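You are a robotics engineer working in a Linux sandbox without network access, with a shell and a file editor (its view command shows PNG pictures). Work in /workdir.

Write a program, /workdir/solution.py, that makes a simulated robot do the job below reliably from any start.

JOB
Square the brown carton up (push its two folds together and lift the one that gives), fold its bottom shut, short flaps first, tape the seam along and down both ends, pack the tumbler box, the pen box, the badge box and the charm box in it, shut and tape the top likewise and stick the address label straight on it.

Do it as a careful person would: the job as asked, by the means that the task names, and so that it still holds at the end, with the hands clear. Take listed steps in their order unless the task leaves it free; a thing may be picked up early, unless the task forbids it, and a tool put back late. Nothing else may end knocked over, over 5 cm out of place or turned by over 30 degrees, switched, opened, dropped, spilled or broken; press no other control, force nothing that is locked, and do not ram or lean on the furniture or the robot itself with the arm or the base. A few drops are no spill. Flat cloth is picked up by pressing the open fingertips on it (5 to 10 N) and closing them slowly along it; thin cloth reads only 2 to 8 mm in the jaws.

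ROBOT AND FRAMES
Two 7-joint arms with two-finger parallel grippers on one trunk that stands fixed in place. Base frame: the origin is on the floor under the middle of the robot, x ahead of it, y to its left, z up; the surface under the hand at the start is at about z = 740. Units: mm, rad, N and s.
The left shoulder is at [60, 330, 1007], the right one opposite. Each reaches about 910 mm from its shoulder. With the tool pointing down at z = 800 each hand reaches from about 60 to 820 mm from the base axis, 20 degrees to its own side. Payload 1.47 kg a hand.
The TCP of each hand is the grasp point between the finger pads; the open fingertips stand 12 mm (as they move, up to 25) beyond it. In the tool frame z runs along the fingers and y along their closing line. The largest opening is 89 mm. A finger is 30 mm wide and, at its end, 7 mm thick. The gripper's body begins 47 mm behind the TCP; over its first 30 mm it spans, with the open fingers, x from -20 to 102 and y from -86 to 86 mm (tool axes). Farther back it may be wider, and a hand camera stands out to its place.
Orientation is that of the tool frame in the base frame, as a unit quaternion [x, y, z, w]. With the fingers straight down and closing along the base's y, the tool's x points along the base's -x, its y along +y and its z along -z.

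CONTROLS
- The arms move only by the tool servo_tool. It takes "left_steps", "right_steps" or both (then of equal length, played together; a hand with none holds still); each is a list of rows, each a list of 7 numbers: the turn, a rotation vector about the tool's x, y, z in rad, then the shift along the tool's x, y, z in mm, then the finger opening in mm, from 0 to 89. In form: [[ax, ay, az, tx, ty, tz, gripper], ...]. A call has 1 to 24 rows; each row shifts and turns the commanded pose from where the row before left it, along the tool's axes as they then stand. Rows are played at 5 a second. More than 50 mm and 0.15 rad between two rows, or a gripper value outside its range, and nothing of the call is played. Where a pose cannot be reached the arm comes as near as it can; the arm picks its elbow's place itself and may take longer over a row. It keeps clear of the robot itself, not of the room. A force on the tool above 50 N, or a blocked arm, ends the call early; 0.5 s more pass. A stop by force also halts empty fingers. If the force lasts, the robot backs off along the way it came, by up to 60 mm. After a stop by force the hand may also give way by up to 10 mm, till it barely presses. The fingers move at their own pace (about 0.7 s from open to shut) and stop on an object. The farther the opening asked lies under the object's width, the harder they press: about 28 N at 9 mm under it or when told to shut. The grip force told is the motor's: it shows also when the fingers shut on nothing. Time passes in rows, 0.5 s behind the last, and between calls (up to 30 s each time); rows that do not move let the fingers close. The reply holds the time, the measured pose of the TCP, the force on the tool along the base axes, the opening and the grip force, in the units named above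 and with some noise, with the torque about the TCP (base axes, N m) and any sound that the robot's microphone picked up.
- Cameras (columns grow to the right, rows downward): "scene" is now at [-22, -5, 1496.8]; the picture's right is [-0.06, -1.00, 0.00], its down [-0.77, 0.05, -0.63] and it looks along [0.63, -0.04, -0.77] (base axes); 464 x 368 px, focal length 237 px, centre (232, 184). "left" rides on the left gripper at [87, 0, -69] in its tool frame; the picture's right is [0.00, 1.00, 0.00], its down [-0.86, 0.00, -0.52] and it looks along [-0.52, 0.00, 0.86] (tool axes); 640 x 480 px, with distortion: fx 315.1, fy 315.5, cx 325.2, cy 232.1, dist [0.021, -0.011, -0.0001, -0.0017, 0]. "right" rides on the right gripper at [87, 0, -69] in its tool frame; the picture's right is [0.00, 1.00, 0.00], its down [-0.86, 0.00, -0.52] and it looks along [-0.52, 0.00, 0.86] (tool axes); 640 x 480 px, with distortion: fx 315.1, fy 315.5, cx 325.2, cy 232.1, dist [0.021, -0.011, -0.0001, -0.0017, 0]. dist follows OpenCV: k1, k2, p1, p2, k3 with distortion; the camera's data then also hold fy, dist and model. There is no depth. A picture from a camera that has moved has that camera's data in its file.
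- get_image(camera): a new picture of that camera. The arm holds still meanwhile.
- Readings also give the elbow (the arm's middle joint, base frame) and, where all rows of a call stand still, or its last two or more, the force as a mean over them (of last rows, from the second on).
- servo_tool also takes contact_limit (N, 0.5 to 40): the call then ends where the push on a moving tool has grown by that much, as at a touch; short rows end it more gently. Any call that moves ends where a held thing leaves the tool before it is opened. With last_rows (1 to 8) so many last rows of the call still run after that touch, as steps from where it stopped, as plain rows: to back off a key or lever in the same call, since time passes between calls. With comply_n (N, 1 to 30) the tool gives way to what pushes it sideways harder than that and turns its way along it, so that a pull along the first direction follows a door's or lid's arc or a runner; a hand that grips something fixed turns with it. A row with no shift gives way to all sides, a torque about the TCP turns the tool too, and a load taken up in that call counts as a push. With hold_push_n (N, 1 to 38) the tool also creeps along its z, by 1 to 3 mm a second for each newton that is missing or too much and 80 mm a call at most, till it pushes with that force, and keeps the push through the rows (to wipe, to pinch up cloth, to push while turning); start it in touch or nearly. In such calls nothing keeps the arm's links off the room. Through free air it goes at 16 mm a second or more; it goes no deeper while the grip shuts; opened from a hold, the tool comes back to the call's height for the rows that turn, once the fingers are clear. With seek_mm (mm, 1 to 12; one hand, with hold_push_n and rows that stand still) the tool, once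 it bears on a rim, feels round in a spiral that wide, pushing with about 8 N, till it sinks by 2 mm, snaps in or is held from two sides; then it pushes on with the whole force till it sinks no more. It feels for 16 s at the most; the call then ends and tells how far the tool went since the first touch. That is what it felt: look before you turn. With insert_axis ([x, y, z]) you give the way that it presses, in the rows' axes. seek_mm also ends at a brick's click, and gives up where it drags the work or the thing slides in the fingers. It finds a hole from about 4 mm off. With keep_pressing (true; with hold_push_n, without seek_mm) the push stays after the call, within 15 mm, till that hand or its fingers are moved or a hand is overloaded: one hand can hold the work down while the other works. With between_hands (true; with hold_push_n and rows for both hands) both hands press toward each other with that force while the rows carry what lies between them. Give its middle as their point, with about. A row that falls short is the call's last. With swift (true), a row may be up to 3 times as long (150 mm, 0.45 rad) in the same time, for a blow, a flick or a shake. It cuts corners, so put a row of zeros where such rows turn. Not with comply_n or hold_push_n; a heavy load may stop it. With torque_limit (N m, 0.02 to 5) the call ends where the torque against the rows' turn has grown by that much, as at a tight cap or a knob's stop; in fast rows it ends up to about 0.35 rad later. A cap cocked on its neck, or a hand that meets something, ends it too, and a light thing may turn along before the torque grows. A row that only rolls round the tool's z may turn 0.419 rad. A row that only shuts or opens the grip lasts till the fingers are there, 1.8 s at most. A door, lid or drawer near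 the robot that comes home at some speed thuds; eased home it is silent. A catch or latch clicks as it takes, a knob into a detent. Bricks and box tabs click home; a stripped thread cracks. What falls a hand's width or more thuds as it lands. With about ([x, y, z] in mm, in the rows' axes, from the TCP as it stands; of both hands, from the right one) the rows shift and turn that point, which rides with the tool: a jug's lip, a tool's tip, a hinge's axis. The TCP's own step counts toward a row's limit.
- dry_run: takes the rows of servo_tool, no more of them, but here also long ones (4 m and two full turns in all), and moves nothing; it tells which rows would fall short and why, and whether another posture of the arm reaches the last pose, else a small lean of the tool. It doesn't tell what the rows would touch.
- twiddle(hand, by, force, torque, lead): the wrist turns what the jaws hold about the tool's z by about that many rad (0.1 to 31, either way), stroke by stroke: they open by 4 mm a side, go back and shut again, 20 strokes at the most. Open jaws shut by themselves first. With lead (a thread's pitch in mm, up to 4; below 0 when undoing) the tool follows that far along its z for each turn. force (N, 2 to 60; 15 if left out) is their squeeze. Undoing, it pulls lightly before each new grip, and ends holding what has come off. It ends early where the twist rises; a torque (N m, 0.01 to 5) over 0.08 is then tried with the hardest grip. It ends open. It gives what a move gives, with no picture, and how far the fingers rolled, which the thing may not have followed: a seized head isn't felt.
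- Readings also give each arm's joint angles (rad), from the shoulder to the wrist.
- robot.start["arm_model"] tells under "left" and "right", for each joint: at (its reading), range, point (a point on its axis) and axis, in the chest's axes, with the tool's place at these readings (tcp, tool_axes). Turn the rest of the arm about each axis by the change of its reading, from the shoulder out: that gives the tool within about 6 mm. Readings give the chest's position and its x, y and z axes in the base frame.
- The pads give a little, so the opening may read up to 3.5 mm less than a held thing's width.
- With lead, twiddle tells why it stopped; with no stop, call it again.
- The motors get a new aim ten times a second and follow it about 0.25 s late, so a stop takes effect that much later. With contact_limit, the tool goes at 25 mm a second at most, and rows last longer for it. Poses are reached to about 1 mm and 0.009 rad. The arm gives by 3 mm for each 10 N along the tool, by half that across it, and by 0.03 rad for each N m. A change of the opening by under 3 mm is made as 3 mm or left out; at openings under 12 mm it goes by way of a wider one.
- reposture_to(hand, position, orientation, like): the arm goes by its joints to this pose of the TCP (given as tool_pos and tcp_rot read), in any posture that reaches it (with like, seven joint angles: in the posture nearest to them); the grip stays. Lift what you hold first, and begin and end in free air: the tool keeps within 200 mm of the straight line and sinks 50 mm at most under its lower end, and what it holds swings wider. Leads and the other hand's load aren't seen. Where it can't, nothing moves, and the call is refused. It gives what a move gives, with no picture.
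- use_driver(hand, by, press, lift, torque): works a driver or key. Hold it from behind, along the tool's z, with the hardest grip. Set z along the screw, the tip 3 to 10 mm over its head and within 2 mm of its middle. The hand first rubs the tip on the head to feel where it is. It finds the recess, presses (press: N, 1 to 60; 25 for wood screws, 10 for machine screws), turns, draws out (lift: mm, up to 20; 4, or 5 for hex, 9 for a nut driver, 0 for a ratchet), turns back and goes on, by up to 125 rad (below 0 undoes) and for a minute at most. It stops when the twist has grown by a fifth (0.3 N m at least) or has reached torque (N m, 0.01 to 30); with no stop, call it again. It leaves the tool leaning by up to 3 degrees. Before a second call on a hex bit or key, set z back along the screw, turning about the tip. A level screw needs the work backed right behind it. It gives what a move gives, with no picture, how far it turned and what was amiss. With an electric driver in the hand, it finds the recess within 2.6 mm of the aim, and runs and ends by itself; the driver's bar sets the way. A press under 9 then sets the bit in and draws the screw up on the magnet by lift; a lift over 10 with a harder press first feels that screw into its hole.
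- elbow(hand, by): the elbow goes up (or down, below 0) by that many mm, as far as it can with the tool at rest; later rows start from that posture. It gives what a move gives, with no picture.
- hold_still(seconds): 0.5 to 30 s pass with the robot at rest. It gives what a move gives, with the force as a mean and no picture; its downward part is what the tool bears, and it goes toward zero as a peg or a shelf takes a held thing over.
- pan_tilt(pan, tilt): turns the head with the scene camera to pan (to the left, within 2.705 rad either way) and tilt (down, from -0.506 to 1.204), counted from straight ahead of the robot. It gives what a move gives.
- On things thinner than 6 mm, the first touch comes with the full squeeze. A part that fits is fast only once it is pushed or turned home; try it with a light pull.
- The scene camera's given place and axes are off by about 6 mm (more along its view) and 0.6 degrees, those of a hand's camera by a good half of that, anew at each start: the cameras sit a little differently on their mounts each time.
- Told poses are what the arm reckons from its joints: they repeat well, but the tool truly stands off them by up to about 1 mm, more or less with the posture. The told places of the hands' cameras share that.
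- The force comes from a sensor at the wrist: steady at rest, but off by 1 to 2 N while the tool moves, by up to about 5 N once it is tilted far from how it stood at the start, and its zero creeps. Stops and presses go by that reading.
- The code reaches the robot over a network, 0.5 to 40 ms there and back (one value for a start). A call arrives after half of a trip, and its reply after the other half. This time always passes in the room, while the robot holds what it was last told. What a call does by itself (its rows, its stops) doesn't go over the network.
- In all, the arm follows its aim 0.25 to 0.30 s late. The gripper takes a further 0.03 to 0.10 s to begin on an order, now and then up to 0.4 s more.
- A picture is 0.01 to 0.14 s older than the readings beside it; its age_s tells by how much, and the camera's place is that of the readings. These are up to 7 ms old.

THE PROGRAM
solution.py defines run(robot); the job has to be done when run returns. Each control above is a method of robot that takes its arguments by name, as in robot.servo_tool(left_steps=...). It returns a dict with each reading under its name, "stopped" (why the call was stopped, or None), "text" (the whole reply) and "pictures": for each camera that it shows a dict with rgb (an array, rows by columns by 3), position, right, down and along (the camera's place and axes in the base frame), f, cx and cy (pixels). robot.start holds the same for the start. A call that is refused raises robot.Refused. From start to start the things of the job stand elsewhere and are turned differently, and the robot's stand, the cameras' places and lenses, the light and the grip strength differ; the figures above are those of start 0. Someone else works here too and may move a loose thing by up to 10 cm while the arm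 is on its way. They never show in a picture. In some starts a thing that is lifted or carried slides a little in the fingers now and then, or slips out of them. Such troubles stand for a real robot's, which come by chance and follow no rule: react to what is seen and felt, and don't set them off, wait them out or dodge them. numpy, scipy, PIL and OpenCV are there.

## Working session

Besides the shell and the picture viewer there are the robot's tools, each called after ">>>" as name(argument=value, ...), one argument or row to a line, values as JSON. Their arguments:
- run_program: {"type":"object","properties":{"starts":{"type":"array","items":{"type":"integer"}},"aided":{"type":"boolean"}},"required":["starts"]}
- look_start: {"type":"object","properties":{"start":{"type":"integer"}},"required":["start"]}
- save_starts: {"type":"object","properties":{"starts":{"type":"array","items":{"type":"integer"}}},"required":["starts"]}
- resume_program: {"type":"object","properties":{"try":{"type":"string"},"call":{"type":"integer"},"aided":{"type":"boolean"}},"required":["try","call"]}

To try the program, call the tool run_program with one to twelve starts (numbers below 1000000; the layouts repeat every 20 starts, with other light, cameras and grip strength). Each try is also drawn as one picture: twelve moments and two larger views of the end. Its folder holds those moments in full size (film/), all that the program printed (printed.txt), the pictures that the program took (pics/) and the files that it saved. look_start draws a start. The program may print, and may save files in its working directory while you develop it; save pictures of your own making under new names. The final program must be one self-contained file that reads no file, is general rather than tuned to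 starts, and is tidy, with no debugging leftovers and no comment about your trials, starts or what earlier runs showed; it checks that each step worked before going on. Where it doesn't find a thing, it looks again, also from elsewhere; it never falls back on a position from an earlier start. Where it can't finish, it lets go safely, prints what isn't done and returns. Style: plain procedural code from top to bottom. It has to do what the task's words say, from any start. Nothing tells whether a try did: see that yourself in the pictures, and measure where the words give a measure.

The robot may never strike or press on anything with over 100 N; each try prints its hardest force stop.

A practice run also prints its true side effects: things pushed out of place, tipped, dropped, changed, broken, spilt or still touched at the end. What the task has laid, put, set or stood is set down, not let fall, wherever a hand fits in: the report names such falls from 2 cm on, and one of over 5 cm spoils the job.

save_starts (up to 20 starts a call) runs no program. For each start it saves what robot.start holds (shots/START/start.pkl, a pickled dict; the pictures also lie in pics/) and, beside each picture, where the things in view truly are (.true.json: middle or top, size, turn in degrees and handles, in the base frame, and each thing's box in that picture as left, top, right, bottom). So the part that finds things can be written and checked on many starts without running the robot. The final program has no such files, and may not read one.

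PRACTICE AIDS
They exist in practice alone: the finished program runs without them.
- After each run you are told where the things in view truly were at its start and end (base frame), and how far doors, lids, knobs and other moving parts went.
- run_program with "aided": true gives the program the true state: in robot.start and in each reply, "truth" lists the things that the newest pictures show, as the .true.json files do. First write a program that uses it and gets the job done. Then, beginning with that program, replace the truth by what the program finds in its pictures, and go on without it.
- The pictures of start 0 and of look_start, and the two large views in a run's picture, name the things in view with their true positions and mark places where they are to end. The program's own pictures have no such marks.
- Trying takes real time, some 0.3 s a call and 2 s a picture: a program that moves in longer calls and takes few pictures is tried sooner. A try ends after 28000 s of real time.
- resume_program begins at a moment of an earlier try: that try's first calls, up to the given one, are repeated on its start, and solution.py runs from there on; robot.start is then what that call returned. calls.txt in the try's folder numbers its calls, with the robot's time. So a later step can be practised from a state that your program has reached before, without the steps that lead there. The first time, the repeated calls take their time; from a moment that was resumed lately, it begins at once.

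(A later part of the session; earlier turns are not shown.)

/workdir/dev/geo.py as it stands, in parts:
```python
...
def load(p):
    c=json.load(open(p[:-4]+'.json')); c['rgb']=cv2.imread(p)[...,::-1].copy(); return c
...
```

```bash
cd /workdir; ls; ls dev runs; cat dev/lib.py; cat dev/chk.sh
```

```text
__pycache__
dev
pics
runs
shots
solution.py
start0
tmp
dev:
base0.py
chk.sh
e1.py
e2.py
e3.py
e4.py
e5.py
e6.py
e7.py
e8.py
e9.py
geo.py
k1.py
k2.py
kin.py
lib.py
mont.py

runs:
002_start1
003_start0
004_start0
005_start0
006_start0
007_start0
008_start0
009_start0
010_start0
011_start0
012_start0
013_start0
import numpy as np, cv2, json, pickle
from scipy.spatial.transform import Rotation as Rot
np.set_printoptions(precision=1, suppress=True, linewidth=200)
S = {}
HANDS = ('left', 'right')
X, Y, Z = np.eye(3)
def unit(v):
    v = np.asarray(v, float); return v / np.linalg.norm(v)
def turn(axis, deg):
    return Rot.from_rotvec(unit(axis) * np.radians(deg)).as_matrix()
def frame(z, x):
    z = unit(z); x = np.asarray(x, float); x = unit(x - z * (x @ z))
    return np.column_stack([x, np.cross(z, x), z])
def note(r):
    S.setdefault('r', {}).update(r)
    if 'truth' in r:
        for t in r['truth']: S.setdefault('T', {})[t['name'].replace('brown carton ', '')] = dict(t, at=S['r'].get('clock'))
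    return r
def begin(robot):
    S['robot'] = robot; note(robot.start); load_model(dict({'arm_model': MODEL, 'chest position': [0, 0, 1007]}, **robot.start))
    if 'left_tool_pos' not in robot.start: note(robot.hold_still(seconds=0.5))
    for h in HANDS: S['g' + h] = 89 if S['r'][h + '_width'] > 87 else (0 if S['r'][h + '_finger_force'] > 5 or S['r'][h + '_width'] < 2 else S['r'][h + '_width'])
def pose(h):
    r = S['r']
    return np.array(r[h + '_tool_pos'], float), Rot.from_quat(r[h + '_tcp_rot']).as_matrix()
def force(h): return np.array(S['r'][h + '_contact_force'], float)
def state(tag=''):
    r = S['r']
    print('[%s] t=%.1f' % (tag, r['clock']), ' | '.join('%s %s F%s w%.0f' % (h[0], pose(h)[0], force(h), r[h + '_width']) for h in HANDS), (r.get('stopped') or '')[:110])
def base(h, keep):
    return S['cmd' + h] if keep and 'cmd' + h in S else pose(h)
def go(left=None, right=None, step=45, ang=0.14, tag=None, keep=False, **kw):
    """left/right: a waypoint (p, R[, g]) or a list of them."""
    paths = {h: (w if isinstance(w, list) else [w]) for h, w in (('left', left), ('right', right)) if w is not None}
    cur = {h: base(h, keep) for h in paths}; dense = {h: [] for h in paths}
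    for i in range(len(next(iter(paths.values())))):
        n = 1; tgt = {}
        for h, w in paths.items():
            p = cur[h][0] if w[i][0] is None else np.asarray(w[i][0], float); R = cur[h][1] if w[i][1] is None else w[i][1]
            if len(w[i]) > 2 and w[i][2] is not None: S['g' + h] = w[i][2]
            rv = Rot.from_matrix(cur[h][1].T @ R).as_rotvec(); tgt[h] = (p, R, rv)
            n = max(n, int(np.ceil(np.linalg.norm(p - cur[h][0]) / step)), int(np.ceil(np.linalg.norm(rv) / ang)))
        for h in paths:
            p, R, rv = tgt[h]
            for k in range(1, n + 1):
                dense[h].append((cur[h][0] + (p - cur[h][0]) * k / n, cur[h][1] @ Rot.from_rotvec(rv * k / n).as_matrix(), S['g' + h]))
            cur[h] = (p, R)
    N = len(next(iter(dense.values()))); prev = {h: base(h, keep) for h in paths}
    for i in range(0, N, 24):
        args = {}
        for h in paths:
            p0, R0 = prev[h]; rows = []
            for p, R, g in dense[h][i:i + 24]:
                rows.append([float(v) for v in (*Rot.from_matrix(R0.T @ R).as_rotvec(), *(R0.T @ (p - p0)), g)]); p0, R0 = p, R
            args[h + '_steps'] = rows; prev[h] = (p0, R0)
        r = note(S['robot'].servo_tool(**args, **kw))
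        if r['stopped']: break
    for h in paths:
        S['cmd' + h] = pose(h) if r['stopped'] else cur[h]
        e = pose(h)[0] - cur[h][0]; a = np.degrees(Rot.from_matrix(pose(h)[1].T @ cur[h][1]).magnitude())
        if (np.linalg.norm(e) > 4 or a > 2) and not kw.get('contact_limit') and np.linalg.norm(force(h)) < 3:
            print('   short', h, e, round(a, 1), S['r'][h + '_joint angles'], r['text'].split('head pan')[-1][20:300].strip())
    if tag is not None or r['stopped']: state(tag or '')
    return r
CAM_AT = np.array([87, 0, -69.])
CAM_AXES = np.column_stack([[0, 1, 0], [-0.8554, 0, -0.518], [-0.518, 0, 0.8554]])
def cam_pose(target, dist, along, up):
    a = unit(along); d = np.asarray(up, float); d = unit(d - a * (d @ a))
    u, _, vt = np.linalg.svd(np.column_stack([np.cross(d, a), d, a]) @ CAM_AXES.T); R = u @ vt
    return np.asarray(target, float) - a * dist - R @ CAM_AT, R
def snap(cam, name=None):
    r = note(S['robot'].get_image(camera=cam)); c = r['pictures'][cam]
    if name:
        cv2.imwrite(name + '.png', c['rgb'][..., ::-1])
        json.dump({k: (v.tolist() if hasattr(v, 'tolist') else v) for k, v in c.items() if k != 'rgb'}, open(name + '.json', 'w'))
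    return c
def truth(tag=''):
    T = S.get('T', {}); now = S['r'].get('clock'); c = T.get('brown carton', {})
    print('   T', tag, c.get('centre'), c.get('yaw'), c.get('tilt'), '' if c.get('at') == now else '(old)', ' '.join('%s=%.4g' % (''.join(w[0] if w != 'back' else 'k' for w in n.split()), t['now']) for n, t in sorted(T.items()) if 'now' in t and t['at'] == now))
def arm_fk(h, q):
    """Tool place, tool axes, and each joint's point and axis, in the base frame."""
    m = S['model'][h]; R = np.eye(3); t = S['chest'].copy(); pts = []; axes = []
    for a, p, d in zip(m['axis'], m['point'], np.asarray(q) - m['at']):
        pts.append(R @ p + t); axes.append(R @ a)
        K = np.array([[0, -a[2], a[1]], [a[2], 0, -a[0]], [-a[1], a[0], 0]])
        Q = np.eye(3) + np.sin(d) * K + (1 - np.cos(d)) * K @ K
        t = t + R @ (p - Q @ p); R = R @ Q
    return R @ m['tcp'] + t, R @ m['tool_axes'], np.array(pts), np.array(axes)
def arm_ik(h, p, R, q, rest=None, its=60):
    """Joint angles for a pose, found from q, drawn toward rest; with the error that is left."""
    lim = S['model'][h]['range']; q = np.array(q, float)
    for i in range(its):
        p0, R0, pts, axes = arm_fk(h, q)
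        e = np.r_[(p - p0) / 300, Rot.from_matrix(R @ R0.T).as_rotvec()]
        if np.linalg.norm(e) < 1e-3 and (rest is None or i > its // 2): break
        J = np.vstack([np.cross(axes, p0 - pts).T / 300, axes.T])
        Ji = J.T @ np.linalg.inv(J @ J.T + 2e-3 * np.eye(6)); d = Ji @ e
        if rest is not None and i <= its // 2: d += (np.eye(7) - Ji @ J) @ (rest - q) * 0.3
        q = np.clip(q + d * min(1, 0.4 / max(1e-9, np.abs(d).max())), lim[:, 0], lim[:, 1])
    return q, np.linalg.norm(e) * 300
def load_model(start):
    S['chest'] = np.array(start['chest position'], float); S['model'] = {}
    for h, m in start['arm_model'].items():
        m = {k: np.array(v, float) for k, v in m.items()}
        m['axis'] /= np.linalg.norm(m['axis'], axis=1)[:, None]
        u, _, vt = np.linalg.svd(m['tool_axes'].T); m['tool_axes'] = u @ vt
        S['model'][h] = m
MODEL = {'left': {'at': [0.88122, -0.29025, -0.21293, 2.02947, -0.06178, 1.39591, -2.45481], 'range': [[-3.05433, 3.05433], [-2.02458, 2.05949], [-3.05433, 3.05433], [-0.05236, 3.15905], [-3.05433, 3.05433], [-1.65806, 3.10669], [-3.05433, 3.05433]], 'point': [[60.0, 330.0, 0.0], [60.0, 330.0, 0.0], [6.7, 394.7, 280.7], [46.5, 363.8, 295.4], [320.5, 144.9, 312.2], [320.5, 144.9, 312.2], [379.3, 96.6, 215.3]], 'axis': [[0.0, 0.0, -1.0], [0.7715, 0.6362, 0.0], [0.182, -0.2208, -0.9582], [0.6253, 0.778, -0.0605], [-0.761, 0.6251, 0.1734], [0.6348, 0.7727, 0.0004], [-0.0006, 0.0001, 1.0]], 'slides': [False, False, False, False, False, False, False], 'tcp': [379.4, 96.6, 65.5], 'tool_axes': [[-1.0, 0.001, -0.0006], [0.001, 1.0, -0.0001], [0.0006, -0.0001, -1.0]]}, 'right': {'at': [1.30062, -0.72431, -0.75695, 2.22198, -0.47456, 1.50011, -2.41938], 'range': [[-3.05433, 3.05433], [-2.02458, 2.05949], [-3.05433, 3.05433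], [-0.05236, 3.15905], [-3.05433, 3.05433], [-1.65806, 3.10669], [-3.05433, 3.05433]], 'point': [[60.0, -330.0, 0.0], [60.0, -330.0, 0.0], [8.2, -517.1, 219.4], [50.6, -499.2, 244.7], [334.1, -296.9, 289.2], [334.1, -296.9, 289.2], [391.2, -246.8, 192.2]], 'axis': [[0.0, 0.0, 1.0], [-0.9637, 0.2669, 0.0], [-0.1768, -0.6386, 0.7489], [-0.5634, 0.6896, 0.455], [0.7491, 0.6587, -0.0709], [-0.6604, 0.7509, -0.0009], [0.0005, -0.0008, -1.0]], 'slides': [False, False, False, False, False, False, False], 'tcp': [391.3, -246.9, 42.4], 'tool_axes': [[-1.0, 0.0009, -0.0005], [0.0009, 1.0, -0.0008], [0.0005, -0.0008, -1.0]]}}

REST = np.array([0.6, -0.3, -0.4, 2.0, -0.2, 1.3, 0.0])
def joints(h): return np.array(S['r'][h + '_joint angles'])
def best_posture(h, p, R):
    lim = S['model'][h]['range']; best = None
    for q5 in (-0.2, -1.5, 1.5):
        for q7 in (-2, 0, 2):
            q0 = REST.copy(); q0[4] = q5; q0[6] = q7
            q, err = arm_ik(h, np.asarray(p, float), R, q0, q0)
            margin = np.minimum(q - lim[:, 0], lim[:, 1] - q)
            cost = err + np.abs(q - REST)[:6].sum() + 10 * np.maximum(0, 0.4 - margin).sum()
            if best is None or cost < best[0]: best = (cost, q)
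    return best[1]
def reach(h, p, R, tag=None):
    q = best_posture(h, p, R)
    r = note(S['robot'].reposture_to(hand=h, position=[float(v) for v in p], orientation=[float(v) for v in Rot.from_matrix(R).as_quat()], like=[float(v) for v in q]))
    S['cmd' + h] = pose(h)
    print('   reach', h, np.round(q, 2).tolist(), S['r'][h + '_joint angles'], 't', r['clock'])
    if tag is not None or r['stopped']: state(tag or '')
#!/bin/bash
# builds solution.py from lib + given files and checks it for simple slips
cd /workdir/dev; cat "$@" > ../solution.py; python3 -m pyflakes ../solution.py 2>/dev/null | grep -v 'imported but\|never used' ; python3 -m py_compile ../solution.py; date
```

```bash
cd /workdir; cat dev/e7.py; echo ------; cat dev/e8.py; echo ------; cat dev/e9.py; echo -----; cat dev/geo.py; cat dev/mont.py
```

```text
def run(robot):
    begin(robot); state('begin')
    RD = frame(-Z, X)
    S['cmdleft'] = (np.array([440, -32, 767.4]), RD); S['cmdright'] = (np.array([440, -458, 766.4]), RD)
    yA0 = -37.
    def yA(th): return yA0 - 170 * (1 - np.cos(np.radians(min(th, 90))))
    def right(th, pre, down=0):
        t = np.radians(th); yB = yA(th) - 240
        g = np.radians(np.clip((th - 20) * 0.6, 0, 38)); R = frame([0, -np.sin(g), -np.cos(g)], X)
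        inner = np.array([0, np.cos(g), -np.sin(g)])
        corner = np.array([440, yB - 170 * np.cos(t) - 3.5 * np.sin(t) + pre, 743.5 + 170 * np.sin(t) + 1.5 - down])
        return (corner - 12 * inner - 15.5 * R[:, 2], R, 0)
    def left(th, pre):
        g = np.radians(np.clip(th - 25, 0, 48)); R = frame([0, -np.sin(g), -np.cos(g)], X)
        h = 2.4 + 14 * np.sin(g)
        edge = np.array([440, yA(th) - pre + (3.5 / np.sin(np.radians(th)) - max(0, h - 3.5) / np.tan(np.radians(th)) if th > 25 else 0), 740 + h])
        inner = np.array([0, -np.cos(g), np.sin(g)])
        return (edge - 7 * inner - 25 * R[:, 2], R, 0)
    for seq in ([(2, 8), (2.5, 16), (3.5, 16), (5, 15), (7, 13)], [(10, 10), (14, 7), (20, 5)], [(30, 4), (40, 4), (50, 4), (60, 4)], [(70, 3), (80, 3), (90, 3)]):
        r = go(left=[left(*a) for a in seq], right=[right(*a) for a in seq], step=4 if seq[0][0] < 10 else 12, keep=True, tag=str(seq[-1])); snap('scene'); truth()
    go(right=right(90, 3, 3), keep=True, tag='down'); snap('scene', 's0'); truth()
    p, R = pose('left'); go(left=[(p + [0, 60, 60], R), (p + [0, 200, 200], R)], tag='left away'); snap('left', 'l0'); truth()
    for seq in ([(100, 2, 3), (110, 1, 3)], [(120, 1, 3), (130, 0, 3)], [(140, 0, 2), (150, 0, 2)], [(145, 0, 0), (140, 0, 0)], [(135, 0, 0), (130, 0, 0)], [(125, 0, 0), (120, 0, 0)], [(115, 0, 0), (110, 0, 0)], [(105, 0, 0), (100, 0, 0)], [(95, 0, 0), (90, 0, 0)]):
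        r = go(right=[right(*a) for a in seq], step=10, keep=True, tag=str(seq[-1])); truth()
    snap('left', 'l3'); snap('scene', 's3'); truth()
------
def run(robot):
    begin(robot); state('begin')
    RD = frame(-Z, X)
    def right(th, pre, down=0, yB=-449):
        t = np.radians(th)
        g = np.radians(np.clip((th - 20) * 0.6, 0, 38)); R = frame([0, -np.sin(g), -np.cos(g)], X)
        inner = np.array([0, np.cos(g), -np.sin(g)])
        corner = np.array([440, yB - 170 * np.cos(t) - 3.5 * np.sin(t) + pre, 743.5 + 170 * np.sin(t) + 1.5 - down])
        return (corner - 12 * inner - 15.5 * R[:, 2], R, 0)
    S['cmdright'] = right(130, 0, 3, -447)[:2]
    def relax(tag):
        # give way along the arc with the finger lifted a little, so that the carton follows by its own spring
        for th in (115, 100, 90, 80, 70, 60):
            go(right=right(th, -2, -2), step=12, keep=True); truth('%s %d F=%s' % (tag, th, force('right')))
        note(robot.hold_still(seconds=3)); truth('rest')
    relax('a')
    go(right=[right(th, 2, 1) for th in (65, 70, 80)] + [right(th, 2, 3) for th in (90, 100, 110, 120, 129)], step=12, keep=True, tag='again'); truth()
    for k in range(3):
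        note(robot.hold_still(seconds=4)); state('hold'); truth()
    relax('b')
    snap('left', 'l3'); snap('scene', 's3'); truth()
------
def gun_pose(roller, t, alpha):
    a = np.radians(alpha); t = unit(t)
    u = -np.cos(a) * t - np.sin(a) * Z; v = -np.sin(a) * t + np.cos(a) * Z; w = np.cross(u, v)
    return np.asarray(roller, float) - 192 * u + 33.5 * v - 2.5 * w, frame(-w, u * SIGN)
SIGN = 1
def tq(h): return np.round(S['r'][h + '_torque'], 2).tolist()
def run(robot):
    begin(robot)
    u = turn(Z, 10) @ X; v = np.cross(Z, u); roller = np.array([474, -591, 771.5]) + 141.5 * u - 50.5 * v
    grip = roller - 192 * u + 33.5 * v - 2.5 * Z; RG = frame(-Z, u)
    reach('right', grip + 130 * Z, RG)
    go(right=(grip + 130 * Z, RG, 50))
    go(right=(grip + Z, RG, 50), step=30, tag='down')
    go(right=(grip + Z, RG, 0), tag='grip'); print(S['r']['right_width'], S['r']['right_finger_force'])
    snap('right', 'r0')
    go(right=(grip + 30 * Z, RG, 0), step=8); note(robot.hold_still(seconds=1)); state('lifted'); print(tq('right'), S['T']['blue tape gun'])
    go(right=(grip + 200 * Z, RG, 0), step=30); snap('right', 'r1'); print(tq('right'), S['T']['blue tape gun'])
    p, R = gun_pose([550, -330, 800], -X, 70)
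    q = joints('right'); p0, R0 = pose('right')
    go(right=(p + 60 * Z, R), tag='turned'); print(S['r']['right_joint angles'], tq('right'))
    reach('left', *cam_pose([480, -330, 800], 300, [0, -1, -0.35], Z))
    snap('left', 'l0'); print(S['T']['blue tape gun'])
    go(right=gun_pose([550, -330, 775], -X, 70), tag='near')
    go(right=gun_pose([550, -330, 755], -X, 70), step=3, contact_limit=5, tag='touch')
    z = pose('right')[0][2] - gun_pose([550, -330, 0], -X, 70)[0][2]; print('roller z', z)
    go(right=gun_pose([550, -330, z - 3], -X, 70), keep=True, tag='press'); print(tq('right')); snap('left', 'l1')
    for x in (540, 520, 490, 450):
        r = go(right=gun_pose([x, -330, z - 3], -X, 70), keep=True, step=8, tag='roll %d' % x); print(tq('right'), r['text'].split('head pan')[1][20:]); truth()
    snap('left', 'l2')
    for dz in (5, 15, 30):
        r = go(right=gun_pose([450, -330, z + dz], -X, 70), keep=True, step=5, tag='lift %d' % dz); print(tq('right'), r['text'].split('head pan')[1][20:]); truth()
    snap('left', 'l3'); print(S['T'].keys())
-----
import numpy as np, cv2, json
def load(p):
    c=json.load(open(p[:-4]+'.json')); c['rgb']=cv2.imread(p)[...,::-1].copy(); return c
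def cam(c):
    R=np.column_stack([c['right'],c['down'],c['along']]); K=np.array([[c['f'],0,c['cx']],[0,c.get('fy',c['f']),c['cy']],[0,0,1.]]); return R,np.array(c['position'],float),K,np.array(c.get('dist',[0]*5),float)
def proj(c,P):
    R,t,K,d=cam(c); P=np.asarray(P,float).reshape(-1,3); q=(P-t)@R
    return cv2.projectPoints(q,np.zeros(3),np.zeros(3),K,d)[0].reshape(-1,2)
def ray(c,uv):
    R,t,K,d=cam(c); n=cv2.undistortPoints(np.asarray(uv,float).reshape(-1,1,2),K,d).reshape(-1,2)
    v=np.c_[n,np.ones(len(n))]@R.T; return t,v/np.linalg.norm(v,axis=1)[:,None]
def onz(c,uv,z):
    t,v=ray(c,uv); return t+v*((z-t[2])/v[:,2])[:,None]
def tri(obs):
    A=np.zeros((3,3));b=np.zeros(3)
    for c,uv in obs:
        t,v=ray(c,uv);v=v[0];M=np.eye(3)-np.outer(v,v);A+=M;b+=M@t
    return np.linalg.solve(A,b)
def ortho(c,o,u,v,nu,nv,s):
    """image[j,i] = point o + u*i*s + v*j*s"""
    I,J=np.meshgrid(np.arange(nu),np.arange(nv))
    P=np.asarray(o,float)+I[...,None]*s*np.asarray(u,float)+J[...,None]*s*np.asarray(v,float)
    uv=proj(c,P).reshape(nv,nu,2).astype(np.float32)
    return cv2.remap(c['rgb'],uv[...,0],uv[...,1],cv2.INTER_CUBIC)
import sys,cv2,numpy as np,os
# usage: mont.py out cols scale flip files...
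out,cols,sc,flip=sys.argv[1],int(sys.argv[2]),float(sys.argv[3]),int(sys.argv[4])
ims=[]
for f in sys.argv[5:]:
    a=cv2.imread(f)
    if flip and a.shape[1]==640: a=a[::-1,::-1].copy()
    a=cv2.resize(a,(int(640*sc),int(480*sc)),interpolation=cv2.INTER_CUBIC if sc>1 else cv2.INTER_AREA)
    cv2.putText(a,os.path.basename(f)[:-4],(4,16),0,0.5,(0,255,255),1)
    ims.append(a)
while len(ims)%cols: ims.append(np.zeros_like(ims[0]))
cv2.imwrite(out,np.vstack([np.hstack(ims[i:i+cols]) for i in range(0,len(ims),cols)]))
```

View /workdir/start0/pics/000_scene.png

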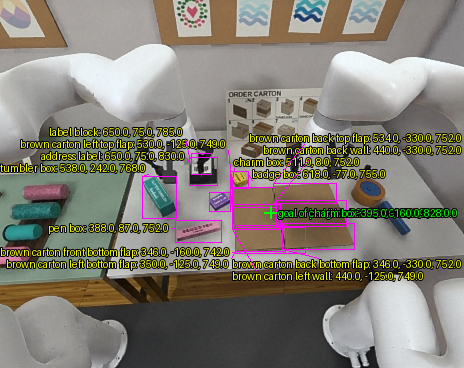

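```bash
cd /workdir; ls shots/0 shots/0/pics tmp; python3 -c "
import json,glob
f=glob.glob('shots/0/**/*scene*.true.json',recursive=True)[0]
for t in json.load(open(f)): print(t)
"; ls runs/*/ | head -120
```

```text
shots/0:
pics
start.pkl

shots/0/pics:
000_left.json
000_left.png
000_left.true.json
000_right.json
000_right.png
000_right.true.json
000_scene.json
000_scene.png
000_scene.true.json

tmp:
a.png
all_scene.png
b.png
c.png
time_s
things
runs/002_start1/:
pics

runs/003_start0/:
calls.txt
film
film.png
pics
poster0.png
printed.txt
solution.py

runs/004_start0/:
calls.txt
film
film.png
gun0.png
label0.png
label1.png
pics
poster0.png
poster1.png
poster2.png
poster3.png
poster4.png
printed.txt
solution.py

runs/005_start0/:
c0.png
c1.png
calls.txt
film
film.png
g0.png
g1.png
g2.png
g3.png
g4.png
g5.png
g5b.png
g6.png
g7.png
g7b.png
pics
printed.txt
solution.py

runs/006_start0/:
calls.txt
film
film.png
l0.json
l0.png
pics
printed.txt
solution.py

runs/007_start0/:
calls.txt
film
film.png
l0.json
l0.png
l3.json
l3.png
pics
printed.txt
r0.json
r0.png
r1.json
r1.png
r2.json
r2.png
r3.json
r3.png
s3.json
s3.png
solution.py

runs/008_start0/:
calls.txt
film
film.png
l3.json
l3.png
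pics
printed.txt
r3.json
r3.png
s3.json
s3.png
solution.py

runs/009_start0/:
calls.txt
film
film.png
grip_x0.json
grip_x0.png
grip_x89.json
grip_x89.png
grip_y0.json
grip_y0.png
grip_y89.json
grip_y89.png
pics
printed.txt
solution.py

runs/010_start0/:
calls.txt
film
film.png
l3.json
l3.png
pics
printed.txt
r3.json
r3.png
```

```bash
cd /workdir; python3 -c "
import json,glob
d=json.load(open('shots/0/pics/000_scene.true.json'))
for t in d['things']: print(t)
"; ls runs/011_start0 runs/012_start0 runs/013_start0; cat runs/012_start0/calls.txt | cut -c1-150; cat runs/011_start0/calls.txt | cut -c1-150; python3 dev/mont.py tmp/a.png 2 1.2 0 runs/004_start0/poster1.png runs/004_start0/poster2.png runs/004_start0/poster3.png runs/004_start0/poster4.png
```

```text
{'name': 'brown carton', 'centre': [440.0, -160.0, 742.0], 'size': [240.0, 101.0, 4.0], 'yaw': -90.0, 'tilt': 0, 'foot_top_z': [740.0, 743.0]}
{'name': 'tumbler box', 'centre': [538.0, 242.0, 768.0], 'size': [160.0, 56.0, 56.0], 'yaw': -148.0, 'tilt': 0, 'foot_top_z': [740.0, 796.0], 'box': [142, 176, 176, 218]}
{'name': 'brown carton inside', 'top': [395.0, -160.0, 828.0], 'size': [228.0, 158.0], 'yaw': -90.0}
{'name': 'pen box', 'centre': [388.0, 87.0, 752.0], 'size': [155.0, 32.0, 24.0], 'yaw': -77.0, 'tilt': 0, 'foot_top_z': [740.0, 764.0], 'box': [175, 220, 221, 242]}
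{'name': 'badge box', 'centre': [618.0, -77.0, 755.0], 'size': [56.0, 56.0, 30.0], 'yaw': 21.0, 'tilt': 0, 'foot_top_z': [740.0, 770.0], 'box': [230, 171, 248, 188]}
{'name': 'charm box', 'centre': [511.0, 8.0, 752.0], 'size': [70.0, 48.0, 24.0], 'yaw': 122.0, 'tilt': 0, 'foot_top_z': [740.0, 764.0], 'box': [209, 192, 230, 211]}
{'name': 'address label', 'centre': [650.0, 75.0, 830.0], 'size': [76.0, 114.0, 0.0], 'yaw': -90.0, 'tilt': 0, 'foot_top_z': [829.0, 831.0], 'box': [191, 153, 211, 174]}
{'name': 'brown carton back bottom flap', 'centre': [346.0, -330.0, 752.0], 'handles': [[311.0, -369.0, 752.0]], 'moves': 'turns', 'axis': [0.0, -1.0, 0.0], 'pivot': [389.0, -330.0, 752.0], 'now': 0.0, 'shut_open': [90.0, 0.0], 'box': [282, 223, 354, 249]}
{'name': 'brown carton back wall', 'centre': [440.0, -330.0, 752.0], 'moves': 'turns', 'axis': [-1.0, 0.0, 0.0], 'pivot': [440.0, -450.0, 750.0], 'now': 178.0, 'shut_open': [90.0, 0.0], 'box': [276, 200, 346, 226]}
{'name': 'brown carton front bottom flap', 'centre': [346.0, -160.0, 742.0], 'handles': [[311.0, -121.0, 742.0]], 'moves': 'turns', 'axis': [0.0, 1.0, 0.0], 'pivot': [389.0, -160.0, 742.0], 'now': 0.0, 'shut_open': [90.0, 0.0], 'box': [235, 227, 305, 253]}
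{'name': 'brown carton left bottom flap', 'centre': [350.0, -125.0, 749.0], 'handles': [[315.0, -152.0, 750.0]], 'moves': 'turns', 'axis': [0.0, -1.0, 0.03], 'pivot': [393.0, -125.0, 749.0], 'now': 0.0, 'shut_open': [90.0, 0.0], 'box': [235, 225, 285, 251]}
{'name': 'brown carton left wall', 'centre': [440.0, -125.0, 749.0], 'moves': 'turns', 'axis': [-1.0, 0.0, 0.0], 'pivot': [440.0, -210.0, 750.0], 'now': 2.0, 'shut_open': [90.0, 0.0], 'box': [232, 204, 280, 229]}
{'name': 'brown carton back top flap', 'centre': [534.0, -330.0, 752.0], 'handles': [[569.0, -330.0, 752.0]], 'moves': 'turns', 'axis': [0.0, 1.0, 0.0], 'pivot': [491.0, -330.0, 752.0], 'now': 0.0, 'shut_open': [90.0, 0.0], 'box': [273, 183, 336, 203]}
{'name': 'brown carton front top flap', 'centre': [534.0, -160.0, 742.0], 'handles': [[569.0, -160.0, 742.0]], 'moves': 'turns', 'axis': [0.0, -1.0, 0.0], 'pivot': [491.0, -160.0, 742.0], 'now': 0.0, 'shut_open': [90.0, 0.0]}
{'name': 'brown carton left top flap', 'centre': [530.0, -125.0, 749.0], 'handles': [[565.0, -125.0, 749.0]], 'moves': 'turns', 'axis': [0.0, 1.0, -0.03], 'pivot': [487.0, -125.0, 749.0], 'now': 0.0, 'shut_open': [90.0, 0.0], 'box': [232, 187, 275, 207]}
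{'name': 'label block', 'centre': [650.0, 75.0, 785.0], 'size': [120.0, 80.0, 90.0], 'yaw': -90.0, 'tilt': 0, 'foot_top_z': [740.0, 830.0], 'box': [189, 157, 217, 185]}
runs/011_start0:
calls.txt
film
film.png
l0.json
l0.png
l3.json
l3.png
pics
printed.txt
s0.json
s0.png
s3.json
s3.png
solution.py

runs/012_start0:
calls.txt
film
film.png
l3.json
l3.png
pics
printed.txt
s3.json
s3.png
solution.py

runs/013_start0:
calls.txt
film
film.png
l0.json
l0.png
l1.json
l1.png
l2.json
l2.png
l3.json
l3.png
pics
printed.txt
r0.json
r0.png
r1.json
r1.png
solution.py
1 3.7 s reposture_to
2 8.7 s reposture_to
3 10.0 s servo_tool
4 10.8 s servo_tool
5 10.8 s get_image
6 12.1 s servo_tool
7 12.8 s servo_tool
8 12.9 s get_image
9 15.8 s servo_tool
10 16.6 s servo_tool
11 16.6 s get_image
12 17.9 s servo_tool
13 18.7 s servo_tool
14 18.7 s get_image
15 21.7 s servo_tool
16 23.9 s reposture_to
17 25.0 s servo_tool
18 27.3 s servo_tool
19 29.7 s servo_tool
20 30.4 s servo_tool
21 31.8 s servo_tool
22 34.5 s servo_tool
23 34.6 s get_image
24 36.1 s servo_tool
25 36.2 s get_image
26 38.7 s servo_tool
27 38.8 s get_image
28 40.9 s servo_tool
29 40.9 s get_image
30 41.7 s servo_tool
31 41.7 s get_image
32 43.8 s servo_tool
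33 43.9 s get_image
34 45.6 s servo_tool
35 47.4 s servo_tool
36 48.9 s servo_tool
37 50.3 s servo_tool
38 51.5 s servo_tool
39 52.6 s servo_tool
40 53.8 s servo_tool
41 54.9 s servo_tool
42 58.4 s hold_still
43 63.4 s servo_tool
44 67.9 s hold_still
45 72.4 s hold_still
46 77.0 s hold_still
47 78.5 s servo_tool
48 79.8 s servo_tool
49 81.0 s servo_tool
50 82.1 s servo_tool
51 83.3 s servo_tool
52 84.4 s servo_tool
53 88.0 s hold_still
54 88.0 s get_image
55 88.0 s get_image
1 3.7 s reposture_to
2 8.7 s reposture_to
3 10.0 s servo_tool
4 10.8 s servo_tool
5 10.8 s get_image
6 12.1 s servo_tool
7 12.8 s servo_tool
8 12.9 s get_image
9 15.8 s servo_tool
10 16.6 s servo_tool
11 16.6 s get_image
12 17.9 s servo_tool
13 18.7 s servo_tool
14 18.7 s get_image
15 21.7 s servo_tool
16 23.9 s reposture_to
17 25.0 s servo_tool
18 27.3 s servo_tool
19 29.7 s servo_tool
20 30.4 s servo_tool
21 31.8 s servo_tool
22 34.5 s servo_tool
23 34.6 s get_image
24 36.1 s servo_tool
25 36.2 s get_image
26 38.7 s servo_tool
27 38.8 s get_image
28 40.9 s servo_tool
29 40.9 s get_image
30 41.7 s servo_tool
31 41.7 s get_image
32 43.8 s servo_tool
33 43.9 s get_image
34 45.6 s servo_tool
35 47.4 s servo_tool
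36 48.9 s servo_tool
37 50.2 s servo_tool
38 51.5 s servo_tool
39 52.9 s servo_tool
40 54.2 s servo_tool
41 55.6 s servo_tool
42 56.9 s servo_tool
43 57.0 s get_image
44 57.0 s get_image
```

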